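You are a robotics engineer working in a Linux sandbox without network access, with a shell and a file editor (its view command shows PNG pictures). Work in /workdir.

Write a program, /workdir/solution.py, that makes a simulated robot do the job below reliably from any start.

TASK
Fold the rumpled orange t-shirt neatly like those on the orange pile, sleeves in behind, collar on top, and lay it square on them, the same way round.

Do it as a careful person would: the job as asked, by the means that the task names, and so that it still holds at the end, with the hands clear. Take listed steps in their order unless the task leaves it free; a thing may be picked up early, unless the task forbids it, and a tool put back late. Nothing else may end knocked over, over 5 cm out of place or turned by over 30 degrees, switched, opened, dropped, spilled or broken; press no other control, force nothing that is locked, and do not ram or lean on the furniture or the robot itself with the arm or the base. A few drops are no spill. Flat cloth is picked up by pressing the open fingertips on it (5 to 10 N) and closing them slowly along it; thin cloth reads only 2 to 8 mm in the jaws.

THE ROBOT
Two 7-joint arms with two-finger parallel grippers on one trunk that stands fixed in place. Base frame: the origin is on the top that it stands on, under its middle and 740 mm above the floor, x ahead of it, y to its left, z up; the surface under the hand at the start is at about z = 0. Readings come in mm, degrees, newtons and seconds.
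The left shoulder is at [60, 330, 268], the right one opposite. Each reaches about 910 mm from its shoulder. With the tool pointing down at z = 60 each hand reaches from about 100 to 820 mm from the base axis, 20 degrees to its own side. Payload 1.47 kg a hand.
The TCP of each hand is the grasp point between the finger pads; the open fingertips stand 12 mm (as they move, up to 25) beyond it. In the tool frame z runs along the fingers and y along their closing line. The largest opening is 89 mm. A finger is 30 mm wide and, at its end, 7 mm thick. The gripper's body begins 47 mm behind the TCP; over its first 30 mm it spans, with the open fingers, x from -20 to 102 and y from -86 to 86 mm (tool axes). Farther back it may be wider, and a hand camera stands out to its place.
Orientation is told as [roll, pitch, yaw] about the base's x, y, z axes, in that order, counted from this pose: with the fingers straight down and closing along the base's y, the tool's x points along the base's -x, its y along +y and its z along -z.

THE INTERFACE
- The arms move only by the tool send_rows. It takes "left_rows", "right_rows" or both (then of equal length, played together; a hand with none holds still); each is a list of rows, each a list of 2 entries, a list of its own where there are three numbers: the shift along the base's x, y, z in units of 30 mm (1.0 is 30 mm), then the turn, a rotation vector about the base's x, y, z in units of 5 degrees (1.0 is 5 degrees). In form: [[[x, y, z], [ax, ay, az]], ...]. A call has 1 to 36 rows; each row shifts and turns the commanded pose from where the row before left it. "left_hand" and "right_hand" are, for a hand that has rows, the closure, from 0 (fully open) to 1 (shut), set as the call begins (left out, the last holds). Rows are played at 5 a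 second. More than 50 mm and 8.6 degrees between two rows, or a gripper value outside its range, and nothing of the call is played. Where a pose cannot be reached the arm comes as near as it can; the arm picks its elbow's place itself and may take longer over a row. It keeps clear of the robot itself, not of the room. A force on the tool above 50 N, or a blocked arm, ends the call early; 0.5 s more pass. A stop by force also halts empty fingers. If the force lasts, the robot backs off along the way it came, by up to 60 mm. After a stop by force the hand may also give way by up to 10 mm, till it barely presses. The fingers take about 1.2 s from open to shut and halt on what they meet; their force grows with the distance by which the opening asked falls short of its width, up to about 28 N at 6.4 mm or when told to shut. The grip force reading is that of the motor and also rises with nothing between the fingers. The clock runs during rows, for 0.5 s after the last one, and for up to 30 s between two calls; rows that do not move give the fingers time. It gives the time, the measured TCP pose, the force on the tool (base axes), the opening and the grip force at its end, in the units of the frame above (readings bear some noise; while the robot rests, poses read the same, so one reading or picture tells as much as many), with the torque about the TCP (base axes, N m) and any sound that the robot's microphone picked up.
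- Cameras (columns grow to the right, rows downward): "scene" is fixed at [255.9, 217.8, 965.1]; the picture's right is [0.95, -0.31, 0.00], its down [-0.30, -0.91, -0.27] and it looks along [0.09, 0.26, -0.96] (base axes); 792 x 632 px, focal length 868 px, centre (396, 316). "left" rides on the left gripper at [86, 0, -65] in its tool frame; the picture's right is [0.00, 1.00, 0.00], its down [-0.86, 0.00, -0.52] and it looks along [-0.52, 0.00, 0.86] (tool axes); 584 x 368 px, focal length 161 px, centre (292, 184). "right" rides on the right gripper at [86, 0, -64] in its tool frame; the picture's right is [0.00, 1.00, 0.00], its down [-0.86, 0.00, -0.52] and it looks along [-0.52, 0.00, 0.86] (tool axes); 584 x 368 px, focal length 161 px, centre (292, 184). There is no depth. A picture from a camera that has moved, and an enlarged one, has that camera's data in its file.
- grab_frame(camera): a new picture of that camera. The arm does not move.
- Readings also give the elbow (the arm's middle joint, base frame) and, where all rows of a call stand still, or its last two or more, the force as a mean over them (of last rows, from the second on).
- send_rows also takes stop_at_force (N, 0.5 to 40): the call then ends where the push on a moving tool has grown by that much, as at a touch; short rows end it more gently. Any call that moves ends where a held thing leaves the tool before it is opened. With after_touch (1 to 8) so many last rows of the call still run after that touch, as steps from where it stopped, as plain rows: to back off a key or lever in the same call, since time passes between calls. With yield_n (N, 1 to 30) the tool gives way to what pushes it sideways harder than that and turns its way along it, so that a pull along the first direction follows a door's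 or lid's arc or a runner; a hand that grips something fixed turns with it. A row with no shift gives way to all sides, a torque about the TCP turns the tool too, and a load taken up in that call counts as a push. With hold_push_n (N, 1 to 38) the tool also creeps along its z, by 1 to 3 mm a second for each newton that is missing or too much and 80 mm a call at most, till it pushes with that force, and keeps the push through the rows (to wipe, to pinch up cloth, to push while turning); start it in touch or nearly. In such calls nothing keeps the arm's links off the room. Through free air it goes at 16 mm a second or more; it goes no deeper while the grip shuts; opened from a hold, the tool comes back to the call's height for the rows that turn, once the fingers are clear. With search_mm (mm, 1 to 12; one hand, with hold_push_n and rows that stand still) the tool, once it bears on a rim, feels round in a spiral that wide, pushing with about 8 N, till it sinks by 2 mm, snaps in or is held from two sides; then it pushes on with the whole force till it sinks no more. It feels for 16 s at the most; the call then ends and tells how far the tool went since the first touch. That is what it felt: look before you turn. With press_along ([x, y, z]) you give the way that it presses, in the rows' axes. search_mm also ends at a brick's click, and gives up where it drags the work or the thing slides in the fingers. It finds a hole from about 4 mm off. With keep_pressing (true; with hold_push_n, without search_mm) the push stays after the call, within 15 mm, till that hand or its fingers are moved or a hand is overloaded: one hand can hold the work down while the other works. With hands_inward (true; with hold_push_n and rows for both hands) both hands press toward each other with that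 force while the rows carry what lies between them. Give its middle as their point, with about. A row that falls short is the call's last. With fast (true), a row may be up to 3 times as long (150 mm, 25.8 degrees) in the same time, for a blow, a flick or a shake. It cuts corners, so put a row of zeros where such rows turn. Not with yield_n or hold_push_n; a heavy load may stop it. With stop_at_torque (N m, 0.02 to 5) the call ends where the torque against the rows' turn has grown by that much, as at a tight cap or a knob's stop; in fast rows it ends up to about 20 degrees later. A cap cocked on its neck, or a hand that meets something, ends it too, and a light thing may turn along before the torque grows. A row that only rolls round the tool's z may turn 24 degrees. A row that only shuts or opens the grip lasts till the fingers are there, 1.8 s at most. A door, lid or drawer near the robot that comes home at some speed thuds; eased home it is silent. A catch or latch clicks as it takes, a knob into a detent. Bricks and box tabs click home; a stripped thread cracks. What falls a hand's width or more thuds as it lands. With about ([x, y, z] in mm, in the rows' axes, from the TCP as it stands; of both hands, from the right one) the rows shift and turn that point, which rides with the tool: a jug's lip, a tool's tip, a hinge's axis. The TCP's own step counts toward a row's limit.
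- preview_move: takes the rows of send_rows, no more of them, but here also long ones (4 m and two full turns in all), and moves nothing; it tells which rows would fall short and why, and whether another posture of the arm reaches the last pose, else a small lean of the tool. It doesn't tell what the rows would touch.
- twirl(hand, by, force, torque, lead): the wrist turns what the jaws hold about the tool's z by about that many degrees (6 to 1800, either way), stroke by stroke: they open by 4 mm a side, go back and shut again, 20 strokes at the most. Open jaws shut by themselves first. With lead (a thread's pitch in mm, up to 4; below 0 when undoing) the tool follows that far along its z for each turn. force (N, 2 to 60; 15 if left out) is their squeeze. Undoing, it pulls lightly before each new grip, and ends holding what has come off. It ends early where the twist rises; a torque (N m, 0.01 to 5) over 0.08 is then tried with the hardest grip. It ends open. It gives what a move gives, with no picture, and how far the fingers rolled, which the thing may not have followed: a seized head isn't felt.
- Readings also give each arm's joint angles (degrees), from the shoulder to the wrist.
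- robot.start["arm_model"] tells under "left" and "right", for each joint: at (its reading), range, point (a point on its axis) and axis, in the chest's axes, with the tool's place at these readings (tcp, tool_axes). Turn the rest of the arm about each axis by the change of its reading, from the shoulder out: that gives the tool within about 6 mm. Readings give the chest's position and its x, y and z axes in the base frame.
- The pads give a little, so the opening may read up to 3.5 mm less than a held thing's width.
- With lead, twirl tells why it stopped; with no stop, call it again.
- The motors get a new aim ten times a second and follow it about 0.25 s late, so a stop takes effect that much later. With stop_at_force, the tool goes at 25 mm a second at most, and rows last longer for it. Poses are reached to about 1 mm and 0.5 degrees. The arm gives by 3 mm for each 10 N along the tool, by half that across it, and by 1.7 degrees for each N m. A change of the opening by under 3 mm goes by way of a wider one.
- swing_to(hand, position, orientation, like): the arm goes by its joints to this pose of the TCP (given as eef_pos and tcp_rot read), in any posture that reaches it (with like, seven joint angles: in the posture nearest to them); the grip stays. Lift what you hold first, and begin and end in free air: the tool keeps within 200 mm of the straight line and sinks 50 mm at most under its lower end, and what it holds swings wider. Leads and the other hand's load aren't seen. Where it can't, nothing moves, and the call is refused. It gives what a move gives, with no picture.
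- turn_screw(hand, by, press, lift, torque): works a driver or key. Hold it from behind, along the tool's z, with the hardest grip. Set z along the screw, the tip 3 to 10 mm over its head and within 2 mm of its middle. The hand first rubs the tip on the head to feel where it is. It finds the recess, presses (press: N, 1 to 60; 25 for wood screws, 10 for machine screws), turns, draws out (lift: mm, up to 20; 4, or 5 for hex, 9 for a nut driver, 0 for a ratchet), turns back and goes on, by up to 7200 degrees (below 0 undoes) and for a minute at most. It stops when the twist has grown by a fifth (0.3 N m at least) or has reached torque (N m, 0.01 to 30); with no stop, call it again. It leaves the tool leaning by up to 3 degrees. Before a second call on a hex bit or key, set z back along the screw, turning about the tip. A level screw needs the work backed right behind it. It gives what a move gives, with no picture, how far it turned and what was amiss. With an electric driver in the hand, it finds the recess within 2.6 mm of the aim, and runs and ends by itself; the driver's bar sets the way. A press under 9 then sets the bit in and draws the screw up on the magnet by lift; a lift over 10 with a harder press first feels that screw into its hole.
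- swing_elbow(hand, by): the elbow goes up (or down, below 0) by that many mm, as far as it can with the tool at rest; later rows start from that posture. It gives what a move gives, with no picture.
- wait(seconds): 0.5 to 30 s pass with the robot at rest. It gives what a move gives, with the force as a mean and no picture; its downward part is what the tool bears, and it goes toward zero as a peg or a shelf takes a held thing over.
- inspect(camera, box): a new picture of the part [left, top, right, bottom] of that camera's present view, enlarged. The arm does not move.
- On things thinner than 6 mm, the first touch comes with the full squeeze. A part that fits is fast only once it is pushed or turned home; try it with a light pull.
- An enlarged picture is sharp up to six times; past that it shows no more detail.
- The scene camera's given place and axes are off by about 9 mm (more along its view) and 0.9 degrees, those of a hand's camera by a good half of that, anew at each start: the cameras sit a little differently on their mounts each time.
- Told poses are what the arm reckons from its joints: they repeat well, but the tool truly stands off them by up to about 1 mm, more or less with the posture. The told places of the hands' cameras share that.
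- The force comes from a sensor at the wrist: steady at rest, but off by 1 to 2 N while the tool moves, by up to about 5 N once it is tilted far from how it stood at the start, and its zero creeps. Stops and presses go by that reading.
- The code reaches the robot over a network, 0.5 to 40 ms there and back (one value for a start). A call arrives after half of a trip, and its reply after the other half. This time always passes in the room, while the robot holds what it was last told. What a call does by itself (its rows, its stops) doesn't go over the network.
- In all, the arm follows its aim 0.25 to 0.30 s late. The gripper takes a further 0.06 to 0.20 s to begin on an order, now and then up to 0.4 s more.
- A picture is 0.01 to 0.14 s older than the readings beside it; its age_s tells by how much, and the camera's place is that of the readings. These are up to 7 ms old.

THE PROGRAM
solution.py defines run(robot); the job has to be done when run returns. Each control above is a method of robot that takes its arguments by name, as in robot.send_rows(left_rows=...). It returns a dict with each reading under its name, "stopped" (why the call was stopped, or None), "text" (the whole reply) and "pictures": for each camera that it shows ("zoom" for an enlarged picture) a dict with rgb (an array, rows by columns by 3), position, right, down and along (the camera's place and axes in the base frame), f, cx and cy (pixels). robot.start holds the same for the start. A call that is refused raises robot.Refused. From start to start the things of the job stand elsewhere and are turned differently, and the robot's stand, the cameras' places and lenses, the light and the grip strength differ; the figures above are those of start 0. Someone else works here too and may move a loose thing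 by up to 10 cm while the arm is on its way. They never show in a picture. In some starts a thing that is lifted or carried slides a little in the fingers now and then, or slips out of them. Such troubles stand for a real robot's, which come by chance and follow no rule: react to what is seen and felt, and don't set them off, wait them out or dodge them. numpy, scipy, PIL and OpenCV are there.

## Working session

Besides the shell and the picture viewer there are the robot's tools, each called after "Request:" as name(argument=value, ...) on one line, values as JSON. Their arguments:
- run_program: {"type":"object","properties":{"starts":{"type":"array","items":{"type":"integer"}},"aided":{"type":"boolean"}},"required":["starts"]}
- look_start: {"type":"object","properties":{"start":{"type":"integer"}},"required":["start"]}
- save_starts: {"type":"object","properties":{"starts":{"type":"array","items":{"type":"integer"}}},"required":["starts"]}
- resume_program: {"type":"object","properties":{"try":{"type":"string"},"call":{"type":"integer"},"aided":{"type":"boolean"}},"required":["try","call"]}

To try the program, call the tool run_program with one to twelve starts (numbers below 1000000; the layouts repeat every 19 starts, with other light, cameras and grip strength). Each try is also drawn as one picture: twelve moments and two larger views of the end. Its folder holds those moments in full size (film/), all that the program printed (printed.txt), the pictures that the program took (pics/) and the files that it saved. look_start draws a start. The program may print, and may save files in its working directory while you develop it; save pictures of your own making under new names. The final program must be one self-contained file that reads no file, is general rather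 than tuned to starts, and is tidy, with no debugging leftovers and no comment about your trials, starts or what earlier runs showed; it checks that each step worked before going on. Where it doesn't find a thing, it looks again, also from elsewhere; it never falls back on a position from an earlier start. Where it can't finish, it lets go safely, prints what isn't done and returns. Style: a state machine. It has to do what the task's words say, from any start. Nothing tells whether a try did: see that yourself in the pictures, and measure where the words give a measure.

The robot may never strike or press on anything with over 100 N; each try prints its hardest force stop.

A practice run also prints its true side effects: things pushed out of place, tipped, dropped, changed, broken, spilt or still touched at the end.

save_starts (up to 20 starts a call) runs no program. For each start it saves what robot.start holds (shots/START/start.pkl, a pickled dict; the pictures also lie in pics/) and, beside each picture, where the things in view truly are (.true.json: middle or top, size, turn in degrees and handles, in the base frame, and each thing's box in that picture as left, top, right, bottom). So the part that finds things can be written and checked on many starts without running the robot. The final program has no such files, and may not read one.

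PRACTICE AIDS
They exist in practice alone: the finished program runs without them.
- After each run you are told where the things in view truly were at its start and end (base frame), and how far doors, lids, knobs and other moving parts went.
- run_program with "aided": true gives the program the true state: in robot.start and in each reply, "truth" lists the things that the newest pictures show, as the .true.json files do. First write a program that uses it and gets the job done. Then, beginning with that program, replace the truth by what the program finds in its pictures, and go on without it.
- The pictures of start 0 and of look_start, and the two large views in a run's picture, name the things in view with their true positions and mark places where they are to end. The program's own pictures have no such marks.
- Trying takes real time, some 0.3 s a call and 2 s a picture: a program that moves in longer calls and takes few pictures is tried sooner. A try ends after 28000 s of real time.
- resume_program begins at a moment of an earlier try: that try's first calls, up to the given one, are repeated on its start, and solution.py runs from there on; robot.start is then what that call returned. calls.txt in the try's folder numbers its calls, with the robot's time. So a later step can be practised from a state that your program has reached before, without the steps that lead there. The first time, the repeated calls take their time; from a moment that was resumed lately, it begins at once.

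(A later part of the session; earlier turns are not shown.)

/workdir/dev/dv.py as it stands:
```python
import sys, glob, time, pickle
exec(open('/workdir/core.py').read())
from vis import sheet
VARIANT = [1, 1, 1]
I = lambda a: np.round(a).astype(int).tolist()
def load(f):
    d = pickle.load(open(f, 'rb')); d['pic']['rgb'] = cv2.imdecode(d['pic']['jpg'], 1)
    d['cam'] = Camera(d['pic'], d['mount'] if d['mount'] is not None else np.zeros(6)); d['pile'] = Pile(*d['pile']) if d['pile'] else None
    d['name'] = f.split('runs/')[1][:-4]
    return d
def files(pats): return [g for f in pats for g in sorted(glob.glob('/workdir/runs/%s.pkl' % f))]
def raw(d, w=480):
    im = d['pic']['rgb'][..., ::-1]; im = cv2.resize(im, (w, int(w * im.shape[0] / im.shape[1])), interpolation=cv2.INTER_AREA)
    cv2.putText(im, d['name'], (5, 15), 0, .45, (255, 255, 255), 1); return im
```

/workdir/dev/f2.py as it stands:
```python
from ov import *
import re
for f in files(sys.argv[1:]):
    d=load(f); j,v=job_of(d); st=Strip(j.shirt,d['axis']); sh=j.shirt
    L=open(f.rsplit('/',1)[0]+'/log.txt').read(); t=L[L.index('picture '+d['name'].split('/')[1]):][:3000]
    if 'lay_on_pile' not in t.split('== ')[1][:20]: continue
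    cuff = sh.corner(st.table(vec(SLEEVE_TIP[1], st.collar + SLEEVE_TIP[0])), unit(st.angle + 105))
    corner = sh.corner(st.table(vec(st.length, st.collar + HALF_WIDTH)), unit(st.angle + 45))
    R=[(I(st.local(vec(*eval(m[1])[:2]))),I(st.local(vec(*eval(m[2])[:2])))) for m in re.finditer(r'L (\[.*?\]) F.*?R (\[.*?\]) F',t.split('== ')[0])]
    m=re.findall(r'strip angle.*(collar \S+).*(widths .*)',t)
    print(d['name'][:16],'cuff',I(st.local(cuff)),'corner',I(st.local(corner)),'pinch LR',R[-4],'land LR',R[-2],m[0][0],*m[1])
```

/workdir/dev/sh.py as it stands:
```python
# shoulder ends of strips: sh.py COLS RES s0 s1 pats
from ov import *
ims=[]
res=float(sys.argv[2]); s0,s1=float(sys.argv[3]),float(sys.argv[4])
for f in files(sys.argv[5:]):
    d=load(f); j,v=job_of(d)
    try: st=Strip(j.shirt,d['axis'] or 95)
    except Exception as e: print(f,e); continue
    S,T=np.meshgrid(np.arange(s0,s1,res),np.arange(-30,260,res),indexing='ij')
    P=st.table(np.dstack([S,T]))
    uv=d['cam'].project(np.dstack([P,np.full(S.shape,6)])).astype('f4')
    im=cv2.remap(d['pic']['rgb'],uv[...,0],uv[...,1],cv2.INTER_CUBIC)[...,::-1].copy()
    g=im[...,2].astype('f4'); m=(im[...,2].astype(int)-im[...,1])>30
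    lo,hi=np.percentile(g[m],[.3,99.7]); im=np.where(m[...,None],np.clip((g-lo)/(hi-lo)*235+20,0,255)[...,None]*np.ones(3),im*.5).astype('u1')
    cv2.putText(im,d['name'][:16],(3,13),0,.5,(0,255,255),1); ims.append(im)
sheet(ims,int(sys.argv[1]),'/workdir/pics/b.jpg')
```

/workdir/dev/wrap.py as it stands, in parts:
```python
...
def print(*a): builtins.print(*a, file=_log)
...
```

```bash
cd /workdir/dev; python sh.py 10 1.0 -25 260 '028*/*lay_on_pile_left' 2>&1 | tail -5; python - <<'E'
import cv2; print(cv2.imread('/workdir/pics/b.jpg').shape)
E
```

```text
(855, 2900, 3)
```

View /workdir/pics/b.jpg

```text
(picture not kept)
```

```bash
cd /workdir/dev; python fin.py 5 0.75 '028*/*check_right'; python f2.py '028*/*fold_near_side_left'
```

```text
028_start1/139_check_right pile est [-1, -5] -1.9 49  H[-81, -1, 60] H[-93, 70, 60] S[-21, 48, 58] S[-39, -47, 68] N[-123, -6, 50] box [[113, -110], [115, 104], [-114, 100], [-116, -109]] top 84
028_start1/256_check_right pile est [-1, -5] -1.9 49  H[-78, 15, 63] H[-89, 60, 57] S[-17, 20, 63] S[-17, -45, 68] N[-105, 2, 60] box [[115, -93], [118, 108], [-81, 119], [-93, -108]] top 102
028_start13/224_check_right pile est [0, -4] -1.7 45  H[-96, -23, 60] H[-92, 61, 57] S[-26, -20, 71] S[4, -28, 66] N[-110, -19, 56] box [[109, -93], [114, 105], [-88, 116], [-102, -88]] top 99
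028_start4/179_check_right pile est [0, -5] -1.6 53  H[-107, 0, 60] H[-117, 103, 51] S[6, -5, 68] S[-6, -115, 37] N[-108, 4, 64] box [[97, -88], [103, 125], [-112, 123], [-98, -109]] top 97
028_start6/189_check_right pile est [0, -6] -1.1 49  H[-98, -58, 60] H[-102, 39, 58] S[-28, -2, 62] S[-9, -103, 61] N[-110, -11, 57] box [[111, 105], [-98, 107], [-97, -120], [125, -108]] top 85
028_start1/110_f cuff [123, 382] corner [493, 283] pinch LR ([473, 277], [131, 366]) land LR ([472, 137], [118, 112]) collar 108.1 collar 114.2 widths [226, 215, 213, 211, 215, 212]
028_start1/227_f cuff [126, 367] corner [495, 289] pinch LR ([465, 282], [136, 352]) land LR ([462, 137], [114, 112]) collar 104.0 collar 110.3 widths [217, 214, 210, 206, 199, 193]
028_start12/117_ cuff [147, 363] corner [501, 275] pinch LR ([437, 266], [156, 348]) land LR ([436, 143], [109, 113]) collar 116.0 collar 106.0 widths [222, 208, 201, 201, 198, 189]
028_start12/137_ cuff [141, 369] corner [497, 288] pinch LR ([428, 280], [149, 354]) land LR ([426, 139], [112, 113]) collar 101.9 collar 119.9 widths [223, 210, 205, 204, 206, 208]
028_start12/157_ cuff [139, 370] corner [496, 284] pinch LR ([429, 276], [148, 356]) land LR ([426, 139], [114, 112]) collar 111.8 collar 103.8 widths [221, 209, 201, 193, 197, 199]
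028_start13/181_ cuff [145, 353] corner [485, 287] pinch LR ([466, 278], [150, 337]) land LR ([462, 139], [113, 113]) collar 116.8 collar 122.8 widths [214, 200, 196, 196, 197, 193]
028_start13/201_ cuff [131, 359] corner [485, 283] pinch LR ([464, 276], [137, 344]) land LR ([462, 140], [115, 113]) collar 108.2 collar 114.1 widths [213, 203, 200, 199, 207, 209]
028_start17/140_ cuff [139, 377] corner [508, 282] pinch LR ([440, 273], [146, 364]) land LR ([439, 139], [113, 112]) collar 107.9 collar 116.0 widths [227, 211, 208, 203, 197, 192]
028_start17/160_ cuff [141, 377] corner [510, 279] pinch LR ([434, 269], [152, 365]) land LR ([433, 142], [113, 111]) collar 107.9 collar 109.9 widths [227, 214, 209, 209, 208, 209]
028_start17/180_ cuff [132, 380] corner [504, 285] pinch LR ([421, 275], [141, 368]) land LR ([418, 139], [114, 112]) collar 111.9 collar 118.1 widths [228, 213, 203, 196, 197, 194]
028_start17/202_ cuff [125, 385] corner [488, 299] pinch LR ([454, 289], [134, 370]) land LR ([450, 134], [111, 112]) collar 106.3 collar 118.1 widths [229, 217, 205, 190, 188, 189]
028_start17/222_ cuff [120, 384] corner [498, 300] pinch LR ([470, 290], [129, 370]) land LR ([465, 134], [112, 112]) collar 106.0 collar 116.5 widths [231, 223, 214, 204, 191, 190]
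028_start18/134_ cuff [136, 368] corner [488, 282] pinch LR ([469, 275], [146, 352]) land LR ([466, 139], [116, 113]) collar 102.1 collar 106.6 widths [218, 208, 205, 206, 206, 200]
028_start18/154_ cuff [132, 372] corner [494, 285] pinch LR ([476, 275], [143, 358]) land LR ([473, 138], [118, 112]) collar 106.2 collar 118.3 widths [214, 200, 200, 199, 197, 195]
028_start18/227_ cuff [143, 365] corner [494, 289] pinch LR ([475, 282], [150, 349]) land LR ([473, 136], [115, 112]) collar 110.4 collar 128.2 widths [219, 208, 207, 199, 197, 195]
028_start18/247_ cuff [127, 374] corner [495, 293] pinch LR ([475, 284], [134, 359]) land LR ([472, 136], [119, 112]) collar 112.1 collar 126.1 widths [218, 207, 198, 191, 199, 198]
028_start18/267_ cuff [127, 382] corner [492, 295] pinch LR ([472, 288], [135, 367]) land LR ([470, 135], [115, 111]) collar 116.1 collar 124.0 widths [232, 221, 213, 208, 195, 194]
028_start18/287_ cuff [126, 388] corner [490, 293] pinch LR ([471, 285], [133, 372]) land LR ([467, 135], [115, 113]) collar 120.1 collar 128.0 widths [234, 225, 216, 209, 199, 200]
028_start2/168_f cuff [135, 363] corner [490, 283] pinch LR ([427, 272], [145, 351]) land LR ([427, 141], [110, 111]) collar 112.0 collar 122.0 widths [222, 215, 209, 211, 210, 207]
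028_start2/188_f cuff [133, 375] corner [491, 295] pinch LR ([422, 284], [138, 362]) land LR ([422, 137], [113, 111]) collar 108.1 collar 120.1 widths [222, 212, 209, 209, 208, 208]
028_start4/150_f cuff [127, 372] corner [489, 278] pinch LR ([419, 267], [135, 357]) land LR ([417, 143], [110, 114]) collar 115.9 collar 119.9 widths [221, 214, 208, 205, 197, 195]
028_start6/117_f cuff [143, 377] corner [499, 298] pinch LR ([481, 287], [151, 360]) land LR ([479, 135], [114, 113]) collar 120.4 collar 124.3 widths [229, 219, 213, 211, 205, 200]
028_start6/137_f cuff [132, 391] corner [500, 304] pinch LR ([483, 294], [139, 377]) land LR ([480, 131], [117, 111]) collar 112.1 collar 120.1 widths [239, 221, 209, 209, 206, 204]
028_start6/157_f cuff [123, 392] corner [500, 302] pinch LR ([482, 294], [132, 378]) land LR ([478, 132], [118, 112]) collar 112.1 collar 116.1 widths [224, 210, 204, 196, 201, 207]
```

View /workdir/pics/b.jpg

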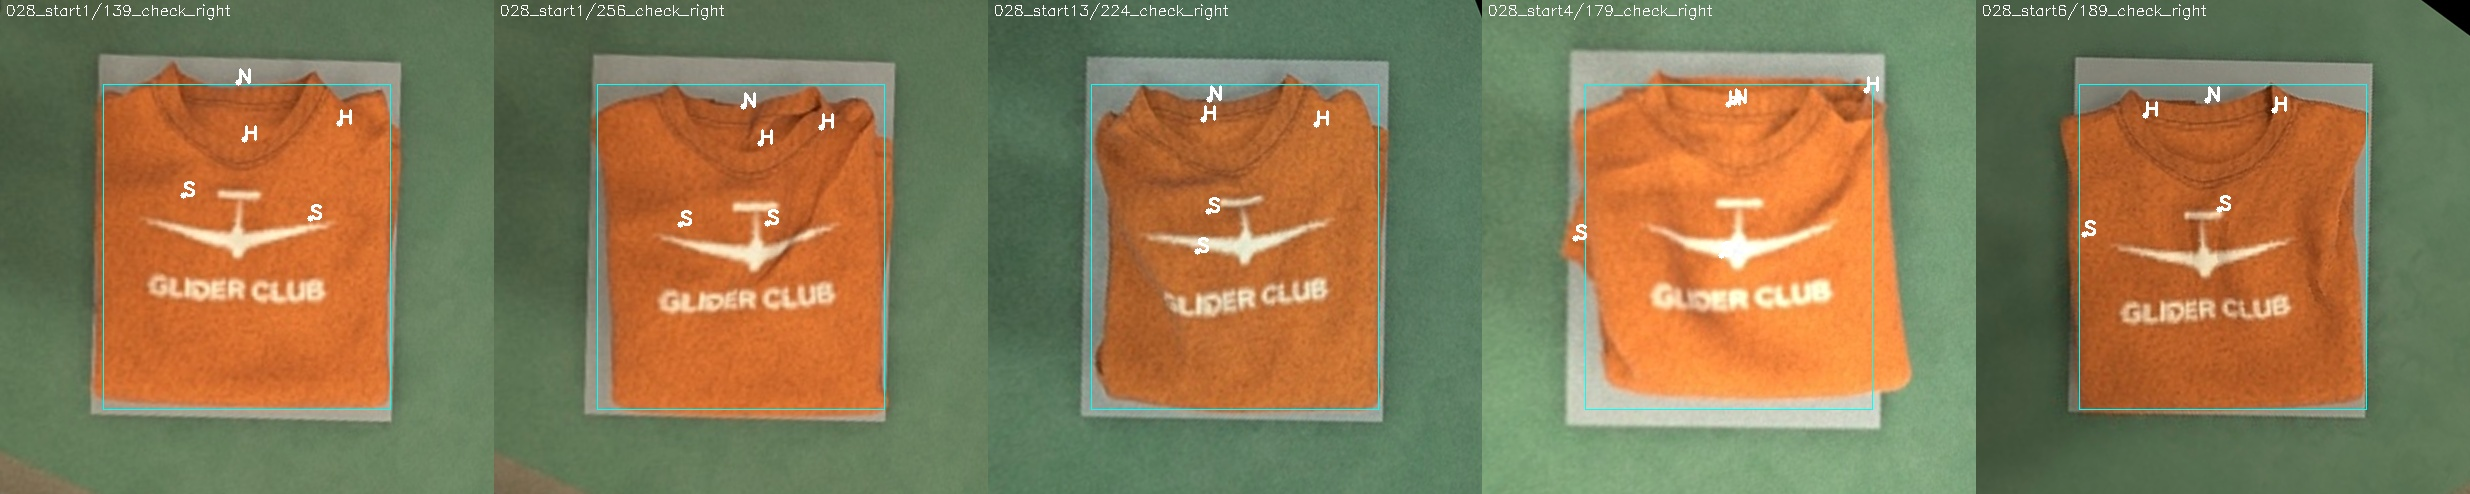

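```bash
cd /workdir/runs; ls | sed 's/_start.*//' | uniq -c | tr '\n' ' '; echo; for r in 003 005 006 007 008 009 010 011 012 013 014 015 016 017 018 019 020 021 022 023 024; do f=$(ls -d ${r}_* | head -1); echo "== $f: $(ls -d ${r}_* | wc -l) $(wc -l < $f/solution.py) $(grep -o '^ *def [a-z_0-9]*' $f/solution.py | sed 's/ *def //' | tail -12 | tr '\n' ' ')"; done
```

```text
      1 002       1 003       2 004       2 005       4 006       3 007       1 008       1 009       1 010       1 011       1 012       1 013       1 014       1 015       1 016       1 017       1 018       1 019       1 020       1 021       1 022       3 023       4 024       8 025      12 026      12 027      12 028 
== 003_start0: 1 75 ori rpy __init__ pose took path go snap run 
== 005_start0: 2 95 rpy __init__ pose took path go snap tool start_no shirt swing run 
== 006_start0: 4 144 took truth path go snap zoom ready pinch proj boxpts top run 
== 007_start0: 3 142 took truth path go snap zoom ready pinch proj boxpts top run 
== 008_start2: 1 135 took truth path go snap zoom ready pinch proj boxpts top run 
== 009_start2: 1 140 took truth path go snap zoom ready pinch proj boxpts top run 
== 010_start2: 1 165 zoom ready pinch proj boxpts flat tipz tcp_for pinch2 tips top run 
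== 011_start2: 1 170 ready pinch proj boxpts flat tipz tcp_for pinch2 tips top shift run 
== 012_start2: 1 177 flat tipz tcp_for pinch2 tips top shift tip_of both release top run 
== 013_start2: 1 176 flat tipz tcp_for pinch2 tips top shift tip_of both release top run 
== 014_start2: 1 176 flat tipz tcp_for pinch2 tips top shift tip_of both release top run 
== 015_start2: 1 177 flat tipz tcp_for pinch2 tips top shift tip_of both release top run 
== 016_start2: 1 181 flat tipz tcp_for pinch2 tips top shift tip_of both release top run 
== 017_start2: 1 186 flat tipz tcp_for pinch2 tips top shift tip_of both release top run 
== 018_start2: 1 181 flat tipz tcp_for pinch2 tips top shift tip_of both release top run 
== 019_start2: 1 185 tipz tcp_for pinch2 tips top shift tip_of both release top rolled run 
== 020_start2: 1 188 tipz tcp_for pinch2 tips top shift tip_of both release top rolled run 
== 021_start2: 1 207 pinch2 tips top shift tip_of both release top rolled lean_for free run 
== 022_start2: 1 215 shift tip_of both release top rolled lean_for free ori2 run pose way 
== 023_start4: 3 1133 print __init__ send_rows tell keep grab_frame inspect save_job traced g _s run 
== 024_start4: 4 1191 __init__ send_rows swing_elbow tell keep grab_frame inspect save_job traced g _s run 
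```

```bash
cd /workdir/dev; cat wrap.py; cat mk.sh; cat raw.py; python raw.py 5 520 '028*/*side_left'
```

```text
# ======================================================= development wrapper
import os, pickle, time, builtins, traceback
_log = open('log.txt', 'a', buffering=1)
def print(*a): builtins.print(*a, file=_log)
START = int(os.getcwd().rsplit('start', 1)[1].split('_')[0])
I = lambda a: np.round(a).astype(int).tolist()
class Spy:
    def __init__(s, robot):
        s.r, s.start, s.Refused, s.k, s.t0, s.job, s.state = robot, robot.start, robot.Refused, CALL0, time.time(), None, ''
    def send_rows(s, **kw):
        rep = s.r.send_rows(**kw); s.k += 1
        line = '#%d %.0fr %.1fs' % (s.k, time.time() - s.t0, rep['clock'])
        for h in HANDS:
            if h + '_rows' in kw:
                line += ' | %s %s F%s w%.1f ex%d' % (h[0].upper(), I(rep[h + '_eef_pos']), rep[h + '_contact_force'], rep[h + '_gripper_width'], rep[h + '_elbow'][0])
        print(line, ' '.join(k for k in kw if k in ('hold_push_n', 'stop_at_force')))
        for t in rep['text'].split('\n'):
            if ': [' not in t and not any(k in t for k in ('clock', 'gripper_width', 'finger_force', 'truth', 'so far', 'as much as was asked')): print('     !', t[:200])
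        s.tell(rep)
        return rep
    def swing_elbow(s, **kw):
        b = s.job.arms.readings[kw['hand'] + '_elbow']; rep = s.r.swing_elbow(**kw); s.k += 1
        print('#%d %.0fr %.1fs swing %s' % (s.k, time.time() - s.t0, rep['clock'], kw['hand']), I(b), I(rep[kw['hand'] + '_elbow']), rep['stopped'] or '')
        return rep
    def tell(s, rep):
        for t in rep.get('truth') or []:
            if t['name'] == 'orange t-shirt' and VERBOSE: print('     truth', I(t['own_corners']), 'neck', I(t['neck']), t['lies_open'])
    def keep(s, rep, cam, key):
        s.k += 1
        pic = dict(rep['pictures'][key]); pic['jpg'] = cv2.imencode('.jpg', pic.pop('rgb'), [1, 96])[1]
        j = s.job
        name = '%03d_%s_%s' % (s.k, s.state, cam)
        print('#%d picture %s' % (s.k, name))
        pickle.dump({'pic': pic, 'truth': rep.get('truth'), 'mount': j.arms.mount.get(cam), 'pile': tuple(j.pile) if j.pile else None, 'edge': j.table_edge, 'axis': j.axis}, open(name + '.pkl', 'wb'))
        return rep
    def grab_frame(s, camera): return s.keep(s.r.grab_frame(camera=camera), camera, camera)
    def inspect(s, camera, box): return s.keep(s.r.inspect(camera=camera, box=box), camera, 'zoom')
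def save_job(job, name):
    d = {k: v for k, v in job.__dict__.items() if k not in ('arms', 'catalogue', 'shirt', 'clearance', 'pile') and not callable(v)}
    d['pile'] = tuple(job.pile) if job.pile else None
    d['grip'] = None
    pickle.dump((d, job.arms.mount, job.arms.first, job.arms.robot.start['arm_model']), open(name, 'wb'))
def traced(name):
    f = getattr(Job, name)
    def g(self):
        spy = self.arms.robot; spy.state = name
        print('== %s (after call %d)' % (name, spy.k))
        if name in ('turn_over', 'fold_far_side'): print('   grip', I(np.array(self.grip)), round(bearing(self.grip[1] - self.grip[0])))
        if name in ('shake_out', 'spread'): print('   grip', I(self.grip.tip), round(self.grip.heading))
        if STOP_AT(name, self): print('stopping'); self.look(); return None
        try:
            return f(self)
        finally:
            if name == 'survey': print('   pile', np.round(self.pile.centre, 1), np.round(self.pile[1:5], 1), 'edge', self.table_edge, {h: np.round(m, 2).tolist() for h, m in self.arms.mount.items()})
            if name == 'assess' and self.shirt: print('   area', self.shirt.area, 'ink', len(self.shirt.ink), 'fit %.3f' % self.shirt.fit, self.shirt.pose and np.round(self.shirt.pose.values, 2).tolist())
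            save_job(self, 'job.pk')
    g.__name__ = name
    setattr(Job, name, g)
for _n in ('survey', 'assess', 'take_from_pile', 'shake_out', 'spread', 'turn_over', 'fold_far_side', 'fold_near_side', 'lay_on_pile', 'check', 'recover'): traced(_n)
_strip = Strip.__init__
def _s(self, shirt, guess):
    _strip(self, shirt, guess)
    print('   strip angle %.1f wav %.1f collar %.1f miss %.1f len %.0f' % (self.angle, self.waviness, self.collar, self.collar_miss, self.length), 'widths', [round(b - a) for a, b in (self.sides(f, f + 70) for f in range(50, 420, 70))])
Strip.__init__ = _s
CALL0, VERBOSE, RESUME = 0, False, None
VARIANT = [START & 1, START >> 1 & 1, START >> 2 & 1]
STOP_AT = lambda name, job: False
def run(robot):
    try:
        spy = Spy(robot)
        if RESUME:
            d, mount, first, model = pickle.load(open('/workdir/runs/%s/job.pk' % RESUME[0], 'rb'))
            spy.start = {**robot.start, 'arm_model': model, 'pictures': {h: first[h][0] for h in HANDS}}
        job = spy.job = Job(spy)
        if RESUME:
            job.__dict__.update(d); job.pile = Pile(*d['pile']); job.arms.mount, job.arms.first = mount, first
            job.turns = job.placings = 0
            job.__dict__.update(RESUME[2] if len(RESUME) > 2 else {})
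            job.survey = getattr(job, RESUME[1])
        job.run()
    except Exception:
        print(traceback.format_exc()); raise
AGAIN = 0
SIDE_VIEW = 0
_check = Job.check
def check(self):
    nxt = _check(self)
    if SIDE_VIEW:
        a, pile = self.arms, self.pile
        self.arms.robot.state = 'side'
        try:
            a.move(pace=48, left=[Aim(at(pile.centre + (60, 340), 250), 0, 25), Aim(at(pile.centre + (60, 340), 80), 0, 25, -25)])
            a.picture('left', [at(c, z) for c in footprint(pile, 30, 20) for z in (0, 120)])
            a.move(pace=48, left=[Aim(at(pile.centre + (60, 340), 250), 0, 25)])
        except Setback as e: print('side view', e)
        self.withdraw()
    if nxt is None:
        print('   PASSED')
        if self.arms.readings['clock'] < AGAIN: return self.take_from_pile
    return nxt
Job.check = check
#!/bin/bash
# mk.sh 'python lines'  -> development build;  mk.sh final -> final build
cd /workdir
cat src/a_vision.py src/b_arms.py src/c_job.py > core.py
if [ "$1" = final ]; then cp core.py solution.py; else (cat core.py dev/wrap.py; echo "$1") > solution.py; fi
python3 -m py_compile solution.py && echo built
from dv import *
sheet([raw(load(f), int(sys.argv[2])) for f in files(sys.argv[3:])], int(sys.argv[1]), '/workdir/pics/b.jpg')
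```

View /workdir/pics/b.jpg

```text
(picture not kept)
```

```bash
cd /workdir/runs; for r in 014 015 016 017 018 019 020 021 022; do f=$(ls -d ${r}_* | head -1); echo "=========== $f"; sed -n '/^def run/,$p' $f/solution.py | cut -c1-230; done
```

```text
=========== 014_start2
def run(robot):
    b = Bot(robot)
    b.path(left=[((280, 600, 250), tool(70, 0))], right=[((330, 200, 200), tool(75, 5))])
    pinch2(b, left=((214, 612), 80, 0), right=((316, 276), 80, 0))
    b.truth()
    both(b, [(250, 612, 55), (330, 612, 95), (410, 612, 75), (466, 612, 22)],
            [(335, 276, 22), (365, 276, 36), (392, 276, 30), (407, 276, 14)], 78, 78, tag='fold', step=25)
    b.truth()
    release(b, (1, 0))
    top(b, 'flapB')
=========== 015_start2
def run(robot):
    b = Bot(robot)
    b.path(left=[((460, 300, 250), tool(0, 0))], right=[((380, -50, 250), 'e')])
    pinch2(b, left=((457, 268), 0, 0))
    b.truth()
    b.path(left=tips('left', [(457, 300, 50), (457, 390, 105), (455, 500, 115)], 0), tag='fold', step=25)
    b.snap('scene', 's')
    b.path(left=tips('left', [(453, 600, 100), (452, 685, 35)], 0), tag='fold', step=25)
    b.truth(); b.snap('scene', 's')
    release(b, (0, 1), hands=['left'])
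    top(b, 'half')
=========== 016_start2
def run(robot):
    b = Bot(robot)
    b.path(left=[((455, 497, 250), tool(0, 0))], right=[((420, -300, 250), 'e')])
    pinch2(b, left=((455, 497), 0, 8))
    b.truth()
    b.path(left=tips('left', [(455, 520, 120), (455, 560, 260), (440, 480, 340)], 0), tag='lift', step=30)
    b.snap('scene', 's')
    a = np.radians(23); d = V(np.cos(a), np.sin(a), 0); c = V(315, 50, 0)
    b.path(left=tips('left', [(330, 200, 340)], -35) + tips('left', [c - 135 * d + V(0, 0, 330)], -67), tag='carry', step=30)
    b.truth(); b.snap('scene', 's')
    b.path(left=tips('left', [c - 135 * d + V(0, 0, 290), c + 60 * d + V(0, 0, 105), c + 103 * d + V(0, 0, 68)], -67), tag='lay', step=25)
    b.truth(); b.snap('scene', 's')
    release(b, d[:2], hands=['left'], opening=34)
    b.go('left', (330, 90, 330), tool(-40, 25), grip=0)
    b.zoom('left', 'end_raw', boxpts(130, 520, -140, 240, 0, 60)); b.truth()
=========== 017_start2
def run(robot):
    b = Bot(robot)
    release(b, (0, -1), hands=['right'], opening=30)
    b.path(left=[((450, 450, 420), tool(0, 0))], right=[((400, 150, 150), tool(20, 5))])
    b.path(left=[((520, 400, 250), tool(-20, 0))], right=[((275, 250, 110), tool(-30, 0))])
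    b.path(left=[((540, 230, 130), tool(-35, 0))], right=[((275, 370, 100), tool(-35, 0))])
    pinch2(b, left=((533, 200), -35, 0), right=((272, 378), -35, 0))
    b.truth()
    b.path(left=tips('left', [(560, 300, 120)], 0) + tips('left', [(570, 480, 150)], 35) + tips('left', [(430, 610, 250)], 70),
           right=tips('right', [(280, 340, 70)], 0) + tips('right', [(300, 270, 100)], 35) + tips('right', [(300, 260, 220)], 75), tag='turn', step=35)
    b.truth()
    both(b, [(230, 630, 450)], [(230, 290, 520)], 75, 75, tag='raise')
    b.path(left=[(b.pose('left')[0] + V(0, 70, 0), None)], stop_at_force=1.5, tag='stretch')
    b.truth(); b.snap('scene', 's')
    w = tip_of(b, 'left')[1] - tip_of(b, 'right')[1] - 12
    yr = 310; yl = yr + w
    both(b, [(200, yl, 420), (540, yl, 70), (580, yl, 15)], [(200, yr, 490), (560, yr, 130), (620, yr, 45)], 65, 62, tag='lay', step=35)
    b.truth()
    release(b, (1, 0))
    top(b, 'flat')
=========== 018_start2
def run(robot):
    b = Bot(robot)
    b.path(left=[((390, 620, 250), tool(65, 0))], right=[((350, 230, 200), tool(75, 5))])
    pinch2(b, left=((353, 650), 85, 0), right=((335, 316), 80, 0))
    b.truth()
    both(b, [(330, 655, 150), (240, 660, 400)], [(320, 290, 150), (240, 270, 400)], 80, 78, tag='raise')
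    b.path(left=[(b.pose('left')[0] + V(0, 80, 0), None)], stop_at_force=1.5, tag='stretch')
    b.truth(); b.snap('scene', 's')
    w = np.linalg.norm(tip_of(b, 'left') - tip_of(b, 'right')) - 12; print('w', w)
    a = np.radians(97); ax = V(np.cos(a), np.sin(a), 0); d = V(ax[1], -ax[0], 0); e = V(577, 275, 0)
    pr = [e - 365 * d + V(0, 0, 385), e - 365 * d + V(0, 0, 355), e - 40 * d + V(0, 0, 45), e + V(0, 0, 12)]
    both(b, [p + w * ax for p in pr], pr, 82, 75, tag='lay', step=35)
    b.truth()
    release(b, (1, 0))
    top(b, 'flat')
=========== 019_start2
def run(robot):
    b = Bot(robot)
    b.path(left=[((330, 620, 250), tool(75, 0))], right=[((290, 230, 200), tool(85, 5))])
    pinch2(b, left=((286, 665), 97, 0), right=((262, 332), 92, 0))
    b.truth()
    b.path(left=rolled('left', [(305, 667, 35), (350, 673, 62), (390, 678, 62), (388, 678, 40), (374, 676, 20)], 97, [0, 10, 25, 25, 25]),
           right=tips('right', [(290, 336, 55), (370, 346, 110), (450, 356, 95), (485, 360, 50), (486, 360, 26)], 85), tag='fold', step=25)
    b.truth()
    b.path(left=[(None, None)], right=[(None, None)], lh=0.75, rh=0.75)
    shift(b, left=[(25, 3, 3), (20, 0, 70)], right=[(30, 3, 0), (15, 0, 70)])
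    top(b, 'flapB')
=========== 020_start2
def run(robot):
    b = Bot(robot)
    b.path(left=[((330, 620, 250), tool(75, 0))], right=[((290, 230, 200), tool(85, 5))])
    pinch2(b, opening=36, left=((279, 665), 97, 0), right=((260, 332), 92, 0))
    b.truth()
    b.path(left=rolled('left', [(285, 666, 25), (365, 675, 100)], 97, [0, 10]),
           right=tips('right', [(270, 334, 35), (365, 346, 125)], 85), tag='up', step=25)
    b.snap('scene', 's')
    b.path(left=rolled('left', [(352, 674, 60), (356, 674, 35), (366, 675, 20)], 97, [20, 28, 28]),
           right=tips('right', [(410, 351, 100), (450, 356, 65), (482, 360, 28)], 85), tag='down', step=20)
    b.truth(); b.snap('scene', 's')
    b.path(left=[(None, None)], right=[(None, None)], lh=0.78, rh=0.75)
    shift(b, left=[(22, 3, 10), (20, 0, 70)], right=[(30, 3, 0), (15, 0, 70)])
    top(b, 'flapB')
=========== 021_start2
def run(robot):
    b = Bot(robot)
    b.path(left=[((560, 400, 300), tool(10, 0)), ((580, 290, 150), tool(10, 0))], right=[((400, 100, 200), tool(130, 0)), ((410, 240, 150), tool(190, 0))])
    pinch2(b, opening=44, left=((578, 274), 10, 0), right=((417, 261), 190, 0))
    b.truth()
    a = np.radians(95); ax = V(np.cos(a), np.sin(a), 0); d = V(ax[1], -ax[0], 0); c = V(497, 267, 0); w = 82
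    pts = [c - 30 * ax + V(0, 0, 60), c - 120 * ax + V(0, 0, 110), c - 300 * ax + V(0, 0, 130), c - 260 * ax + V(0, 0, 170), c - 70 * ax + V(0, 0, 235)]
    b.path(left=free('left', [p + w * d for p in pts[:3]], 5), right=free('right', [p - w * d for p in pts[:3]], 185), tag='pull', step=25)
    b.truth(); b.snap('scene', 's')
    b.path(left=free('left', [p + w * d for p in pts[3:]], 5), right=free('right', [p - w * d for p in pts[3:]], 185), tag='up', step=25)
    t = b.truth(); b.snap('scene', 's'); b.snap('left', 'l_raw'); b.snap('right', 'r_raw')
    hem = np.mean(t['own_corners'][:2], 0) + 10 * ax + 13 * d; hem[2] = 0
    e = hem - 25 * ax; print('end', e)
    pts = [e - 110 * ax + V(0, 0, 140), e - 25 * ax + V(0, 0, 55), e + V(0, 0, 28)]
    b.path(left=rolled('left', [p + w * d for p in pts], 5, [-10, -20, -25]), right=free('right', [p - w * d for p in pts], 185), tag='over', step=25)
    b.truth(); b.snap('scene', 's')
    b.path(left=[(None, None)], right=[(None, None)], lh=0.72, rh=0.72)
    shift(b, left=[20 * ax + V(0, 0, 5), (0, 10, 70)], right=[20 * ax + V(0, 0, 15), (0, 0, 70)])
    b.path(left=[((540, 480, 300), tool(10, 0))], right=[((380, 200, 200), tool(120, 0))])
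    top(b, 'half', (250, 640, 120, 560))
=========== 022_start2
def run(robot):
    b = Bot(robot)
    b.path(left=[((560, 400, 300), tool(10, 0)), ((580, 290, 150), tool(10, 0))], right=[((400, 100, 200), tool(30, 10)), ((410, 250, 150), tool(10, 16))])
    b.path(left=ori2('left', [(577, 282, 70), (577, 282, 14)], 10, 0), right=ori2('right', [(420, 273, 70), (420, 273, 14)], 10, 16), lh=1 - 52 / 89, rh=1 - 52 / 89, tag='over')
    b.path(left=[(None, None)], right=[(None, None)], still=6, hold_push_n=6, tag='press')
    b.path(left=[(None, None)], right=[(None, None)], hold_push_n=6, lh=1., rh=1., tag='shut')
    b.truth()
    def pose(c, a, tl=0, tr=16):
        d = V(np.cos(np.radians(a)), np.sin(np.radians(a)), 0); c = V(*c)
        return ori2('left', [c + 80 * d], min(a, 100), tl), ori2('right', [c - 80 * d], a, tr)
    def way(*ps, **kw):
        ps = [pose(*p) for p in ps]
        b.path(left=[p[0][0] for p in ps], right=[p[1][0] for p in ps], **kw)
    way(((495, 300, 100), 10), ((460, 300, 400), 10, 10, 30), ((430, 200, 520), 40, 10, 30), tag='lift', step=30)
    b.truth(); b.snap('left', 'l_raw'); b.snap('right', 'r_raw')
    d = V(np.cos(np.radians(23)), np.sin(np.radians(23)), 0); c = V(315, 50, 0); Z = V(0, 0, 1)
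    way((c + 520 * Z, 90, -10, 25), (c - 120 * d + 510 * Z, 113, -10, 25), tag='carry', step=30)
    b.truth(); b.snap('left', 'l_raw'); b.snap('right', 'r_raw')
    way((c - 120 * d + 485 * Z, 113, -10, 25), (c + 112 * d + 260 * Z, 113), tag='lay', step=25)
    b.truth(); b.snap('left', 'l_raw'); b.snap('right', 'r_raw')
    way((c + 0 * d + 135 * Z, 113), (c - 70 * d + 78 * Z, 113), tag='over', step=25)
    b.path(left=[(None, None)], right=[(None, None)], lh=0.7, rh=0.7)
    shift(b, left=[-25 * d + 3 * Z, (0, 0, 80)], right=[-25 * d + 3 * Z, (0, 0, 80)])
    b.path(left=[((400, 300, 300), tool(30, 0))], right=[((370, 10, 330), tool(45, 22))], rh=0)
    b.zoom('right', 'end_raw', boxpts(130, 520, -140, 240, 0, 60)); b.truth()
```

```bash
cd /workdir/dev; cat mock.py kin.py m4.py dv.py ov.py gap.py; cp -r ../src /tmp/src_028
```

```text
from dv import *
import json
class Mock:
    class Refused(Exception): pass
    def __init__(s, k):
        s.start = pickle.load(open('/workdir/shots/%d/start.pkl' % k, 'rb'))
        s.L = {h: Linkage(s.start['arm_model'][h], s.start['chest position']) for h in HANDS}
        s.q = {h: np.array(s.start[h + '_joint angles']) for h in HANDS}
        s.p = {h: vec(*s.start[h + '_eef_pos']) for h in HANDS}
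        s.R = {h: Rotation.from_euler('xyz', s.start[h + '_tcp_rot'], degrees=True) for h in HANDS}
        s.w = dict.fromkeys(HANDS, 89.); s.t = 0; s.verbose = True; s.worst = {}
    def note(s, k, v): s.worst[k] = min(s.worst.get(k, 1e9), round(float(v)))
    def reply(s, stop=None):
        r = {'stopped': stop, 'clock': s.t}
        for h in HANDS:
            r.update({h + '_eef_pos': s.p[h].tolist(), h + '_tcp_rot': s.R[h].as_euler('xyz', degrees=True).tolist(), h + '_gripper_width': s.w[h], h + '_joint angles': s.q[h].tolist()})
        return r
    def links(s, h):
        P = s.L[h].posed(s.q[h])[1]; R = s.R[h].as_matrix() * (-1, 1, -1); p = s.p[h]
        seg = [(SHOULDER[h] - (0, 0, 268), P[1], 50), (P[1], P[3], 50), (P[3], P[5], 42), (P[5], p - 247 * R[:, 2], 42), (p - 247 * R[:, 2], p - 90 * R[:, 2], 45), (p + R @ vec(86, 0, -65), p + R @ vec(70, 0, -90), 22), (p, p - 60 * R[:, 2], 22)]
        return np.vstack([np.c_[np.linspace(a, b, 12), [r] * 12] for a, b, r in seg])
    def send_rows(s, **kw):
        hs = [h for h in HANDS if h + '_rows' in kw]; n = len(kw[hs[0] + '_rows']); assert 1 <= n <= 36
        if 'stop_at_force' in kw: n = min(n, 4)
        for i in range(n):
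            for h in hs:
                row = kw[h + '_rows'][i]; assert np.linalg.norm(row[0]) * 30 <= 50 and np.linalg.norm(row[1]) * 5 <= 8.6
                for _ in range(2):
                    half = np.array(row) / 2; s.q[h] = s.q[h] + s.L[h].step(s.q[h] + s.L[h].step(s.q[h], half) / 2, half)
                s.p[h] = s.p[h] + np.array(row[0]) * 30; s.R[h] = Rotation.from_rotvec(np.array(row[1]) * 5, degrees=True) * s.R[h]
                P = s.L[h].posed(s.q[h])[1]
                s.note(h[0] + 'ex', P[3][0]); s.note(h[0] + 'reach', 648 - dist(P[1], P[5])); s.note(h[0] + 'j7', 175 - abs(s.q[h][6])); s.note(h[0] + 'j6', 178 - s.q[h][5])
            a, b = s.links('left'), s.links('right')
            s.note('gap', (np.linalg.norm(a[:, None, :3] - b[None, :, :3], axis=2) - a[:, None, 3] - b[None, :, 3]).min())
            s.note('post', min((np.hypot(*c[12:, :2].T) - c[12:, 3] - 45).min() for c in (a, b)))
        for h in hs:
            if h + '_hand' in kw: s.w[h] = max(4, 89 * (1 - kw[h + '_hand']))
        s.t += n / 5 + .5
        if s.verbose: print('   %5.1f' % s.t, n, *['%s %s ex%d' % (h[0], I(s.p[h]), s.L[h].posed(s.q[h])[1][3][0]) for h in hs])
        return s.reply()
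    def swing_elbow(s, hand, by):
        L = s.L[hand]; s.note('swings', s.worst.get('swings', 0) - 1)
        for _ in range(60):
            axes, P = L.posed(s.q[hand]); J = np.vstack([np.cross(axes, P[7] - P[:7]).T / 1000, axes.T]); nul = np.linalg.svd(J)[2][-1]
            z = [L.posed(s.q[hand] + d * nul)[1][3][2] for d in (-1.5, 0, 1.5)]
            if np.argmax(z) == 1: break
            s.q[hand] = s.q[hand] + 1.5 * (np.argmax(z) - 1) * nul
        s.t += 1.2
        return s.reply()
def true_pile(k):
    tr = json.load(open(glob.glob('/workdir/shots/%d/pics/*right.true.json' % k)[0]))['things']
    T = max((t for t in tr if t['name'].startswith('folded')), key=lambda t: t['centre'][2])
    return Pile(vec(*T['centre'][:2]) - (0, 4), T['yaw'] - 91, 221, 196, 50, np.zeros((1, 2)))
def mock_job(k, verbose=False):
    m = Mock(k); m.verbose = verbose; job = Job(m); job.table_edge = 600; job.pile = true_pile(k); job.follow_pile = lambda hand: True
    job.arms.picture = lambda hand, points=None: job.cam
    return m, job
def old(f): return Camera(pickle.load(open(glob.glob('/workdir/runs/%s.pkl' % f)[0], 'rb'))['pic'])
if __name__ == '__main__':
    for k in map(int, sys.argv[1:]):
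        m, job = mock_job(k, len(sys.argv) == 2); print('layout', k, I(job.pile.centre), job.pile.angle)
        for pic, state in (('009_start2/005_diag', 'assess'), ('007_start1/008_laid2', None), ('017_start2/017_flat', None if 0 else 'assess'), ('017_start2/017_flat', None), ('018_start2/012_flat', 'fold_near_side'), ('020_start2/012_flapB', 'lay_on_pile')):
            job.cam = old(pic); st = getattr(job, state) if state else nxt
            if state in ('fold_near_side', 'lay_on_pile'):
                job.look_at_strip = lambda: (lambda sh: (sh, Strip(sh, 97)))(job.look())
            m.worst = {}
            try:
                nxt = st()
                if nxt.__name__ == 'spread': print('  ', st.__name__, m.worst); m.worst = {}; st = nxt; nxt = st()
            except Setback as e: print('   SETBACK', e); job.put_down()
            print('  ', st.__name__, '->', nxt.__name__, m.worst, '%.0fs' % m.t, job.axis)
import numpy as np, pickle
from scipy.spatial.transform import Rotation as Rot
from lib import ori, rpy
class Arm:
    def __init__(s, m, chest):
        s.at = np.array(m['at']); s.ax = np.array(m['axis']); s.ax /= np.linalg.norm(s.ax, axis=1)[:, None]
        s.pt = np.array(m['point']) + chest; s.tcp = np.array(m['tcp']) + chest
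        s.R = Rot.from_matrix(np.array(m['tool_axes']).T).as_matrix(); s.rng = np.array(m['range'])
        s.K = [np.array([[0, -a[2], a[1]], [a[2], 0, -a[0]], [-a[1], a[0], 0]]) for a in s.ax]
    def fk(s, q):
        R = np.eye(3); t = np.zeros(3); A = []; P = []
        for i, th in enumerate(np.radians(np.asarray(q) - s.at)):
            A.append(R @ s.ax[i]); P.append(R @ s.pt[i] + t)
            Ri = np.eye(3) + np.sin(th) * s.K[i] + (1 - np.cos(th)) * s.K[i] @ s.K[i]
            t = R @ (s.pt[i] - Ri @ s.pt[i]) + t; R = R @ Ri
        return R @ s.tcp + t, R @ s.R, np.array(A), np.array(P)
    def ik(s, p, R, q, it=80, margin=4):
        q = np.array(q, float); mid = s.rng.mean(1); half = (s.rng[:, 1] - s.rng[:, 0]) / 2
        for k in range(it):
            pp, RR, A, P = s.fk(q)
            e = np.r_[(p - pp) / 300, Rot.from_matrix(R @ RR.T).as_rotvec()]
            if np.abs(e).max() < 1e-3 and k > 5: break
            J = np.vstack([np.cross(A, pp - P).T / 300, A.T])
            Ji = J.T @ np.linalg.inv(J @ J.T + 1e-3 * np.eye(6))
            u = (q - mid) / half
            dq = Ji @ e + (np.eye(7) - Ji @ J) @ (-0.1 * u ** 5) * (k < it - 10)
            dq *= min(1, 0.3 / np.abs(dq).max())
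            q = np.clip(q + np.degrees(dq), s.rng[:, 0] + margin, s.rng[:, 1] - margin)
        pp, RR, A, P = s.fk(q)
        return q, np.linalg.norm(p - pp), np.degrees(np.linalg.norm(Rot.from_matrix(R @ RR.T).as_rotvec())), P
st = pickle.load(open('/workdir/shots/0/start.pkl', 'rb'))
ARM = {h: Arm(st['arm_model'][h], np.array([0, 0, 268.])) for h in ('left', 'right')}
def aim(z, x):
    z = np.array(z, float); z /= np.linalg.norm(z); x = np.array(x, float); x -= z * (x @ z); x /= np.linalg.norm(x)
    return np.column_stack([x, np.cross(z, x), z])
from mock import *
import mock, dv
from ov import *
ims = []
for f in files(sys.argv[1:]):
    d = load(f); k = int(d['name'].split('start')[1].split('/')[0]) % 19
    m, job = mock_job(k, False); job.cam = d['cam']; job.pile = d['pile']; job.table_edge = d['edge']; job.trailing = vec(-1, 0); job.axis = d['axis']
    name = d['name'].split('/')[1][4:-5]; marks = []; p0 = job.arms.pinch
    def pinch(*a, **kw): marks.extend(s.tip for s in kw.values()); return p0(*a, **kw)
    job.arms.pinch = pinch
    l0 = job.lay
    def lay(end, axis, *a): print('      lay', I(end), axis, I(a)); return l0(end, axis, *a)
    job.lay = lay
    try:
        st = getattr(job, name)
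        if name == 'assess': st = st()
        m.worst = {}; nxt = st(); print(d['name'], st.__name__, '->', nxt.__name__, m.worst, [I(p[:2]) for p in marks], job.grip and len(job.grip) == 4 and type(job.grip) is Grip and I(job.grip.top_mark))
    except Setback as e: print(d['name'], 'SETBACK', e)
    ims.append(overlay(d, job, View(d['cam'], 3), scale=.55, marks=marks))
sheet(ims, 4, '/workdir/pics/b.jpg')
import sys, glob, time, pickle
exec(open('/workdir/core.py').read())
from vis import sheet
VARIANT = [1, 1, 1]
I = lambda a: np.round(a).astype(int).tolist()
def load(f):
    d = pickle.load(open(f, 'rb')); d['pic']['rgb'] = cv2.imdecode(d['pic']['jpg'], 1)
    d['cam'] = Camera(d['pic'], d['mount'] if d['mount'] is not None else np.zeros(6)); d['pile'] = Pile(*d['pile']) if d['pile'] else None
    d['name'] = f.split('runs/')[1][:-4]
    return d
def files(pats): return [g for f in pats for g in sorted(glob.glob('/workdir/runs/%s.pkl' % f))]
def raw(d, w=480):
    im = d['pic']['rgb'][..., ::-1]; im = cv2.resize(im, (w, int(w * im.shape[0] / im.shape[1])), interpolation=cv2.INTER_AREA)
    cv2.putText(im, d['name'], (5, 15), 0, .45, (255, 255, 255), 1); return im
from dv import *
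_cat = []
def job_of(d):
    j = Job.__new__(Job); j.pile, j.table_edge, j.axis = d['pile'], d['edge'], d['axis']
    if not _cat: _cat.extend(fold_catalogue())
    j.catalogue = _cat
    j.shirt, v = j.find_shirt(d['cam']); j.clutter = np.zeros(MAP_SHAPE, bool); j.map_clutter(v)
    return j, v
def overlay(d, j, view, fit=True, x0=130, x1=680, y0=130, y1=850, scale=1, marks=()):
    im = view.camera.plan(view.z)[..., ::-1].transpose(1, 0, 2).copy()
    P = lambda p: np.round((np.asarray(p)[..., :2] - MAP_ORIGIN)[..., ::-1]).astype(np.int32)
    s = j.shirt
    if s is not None and s.pose is not None and fit:
        for l, c in zip(s.pose.layers(), ((255, 255, 0), (255, 0, 255))):
            if len(l) > 2: cv2.polylines(im, [P(l)], True, c, 1)
    for t in d['truth'] or []:
        if t['name'] == 'orange t-shirt':
            for n, p in zip(('H', 'H', 'S', 'S', 'N'), t['own_corners'] + [t['neck']]):
                cv2.circle(im, tuple(P(p).tolist()), 3, (255, 255, 255), -1); cv2.putText(im, n, tuple((P(p) + 5).tolist()), 0, .6, (255, 255, 255), 2)
    for p in marks: cv2.circle(im, tuple(P(p).tolist()), 6, (255, 0, 0), 2)
    for x in range(0, 720, 100):
        for y in range(-400, 920, 100): cv2.drawMarker(im, (y + 400, x), (0, 255, 255), cv2.MARKER_CROSS, 6, 1)
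    im = im[x0:x1, y0 + 400:y1 + 400].copy()
    if scale != 1: im = cv2.resize(im, None, fx=scale, fy=scale, interpolation=cv2.INTER_AREA)
    cv2.putText(im, d['name'] + (' %.3f' % s.fit if s is not None else ''), (5, 15), 0, .5, (255, 255, 255), 1)
    return im
if __name__ == '__main__':
    ims = []
    for f in files(sys.argv[3:]):
        d = load(f); j, v = job_of(d)
        if j.shirt is None or j.shirt.area < 40000 and 'assess' in f: continue
        if j.shirt.area > 75000 and 'shake' not in f: j.shirt.recognise(j.catalogue)
        ims.append(overlay(d, j, v, scale=float(sys.argv[2])))
    sheet(ims, int(sys.argv[1]), '/workdir/pics/b.jpg')
from mock import *
def gap(m):
    a, b = m.links('left'), m.links('right')
    D = np.linalg.norm(a[:, None, :3] - b[None, :, :3], axis=2) - a[:, None, 3] - b[None, :, 3]
    i, j = np.unravel_index(D.argmin(), D.shape)
    return round(D.min()), int(i // 12), int(j // 12)
def trial(left, pt, heading, tilt):
    m, job = mock_job(1); A = job.arms; job.withdraw()
    A.move(left=[left]); A.move(right=[Aim(vec(400, 120, 300), 55, 25)])
    out = []
    for z in (150, 90, 5):
        A.move(right=[Aim(at(pt, z), heading, tilt)]); out.append(gap(m))
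    return out, round(A.aim('right').tilt)
hold = Aim(vec(440, 740, 160), 47); hem = Aim(vec(530, 740, 5), 55)
print('failed', trial(hold, (306, 409), 49, 0))
print('worked', trial(hem, (324, 389), 60, 0), trial(hold, (358, 422), 70, 0), trial(hold, (365, 413), 63, 0))
for pt in ((306, 409), (269, 436), (297, 470), (240, 350), (205, 330), (230, 470)):
    for hd, t in ((0, 0), (0, 30), (0, 40), (20, 0), (20, 30), (20, 40)):
        print(pt, hd, t, trial(hem, pt, azimuth('right', pt) + hd, t))
```

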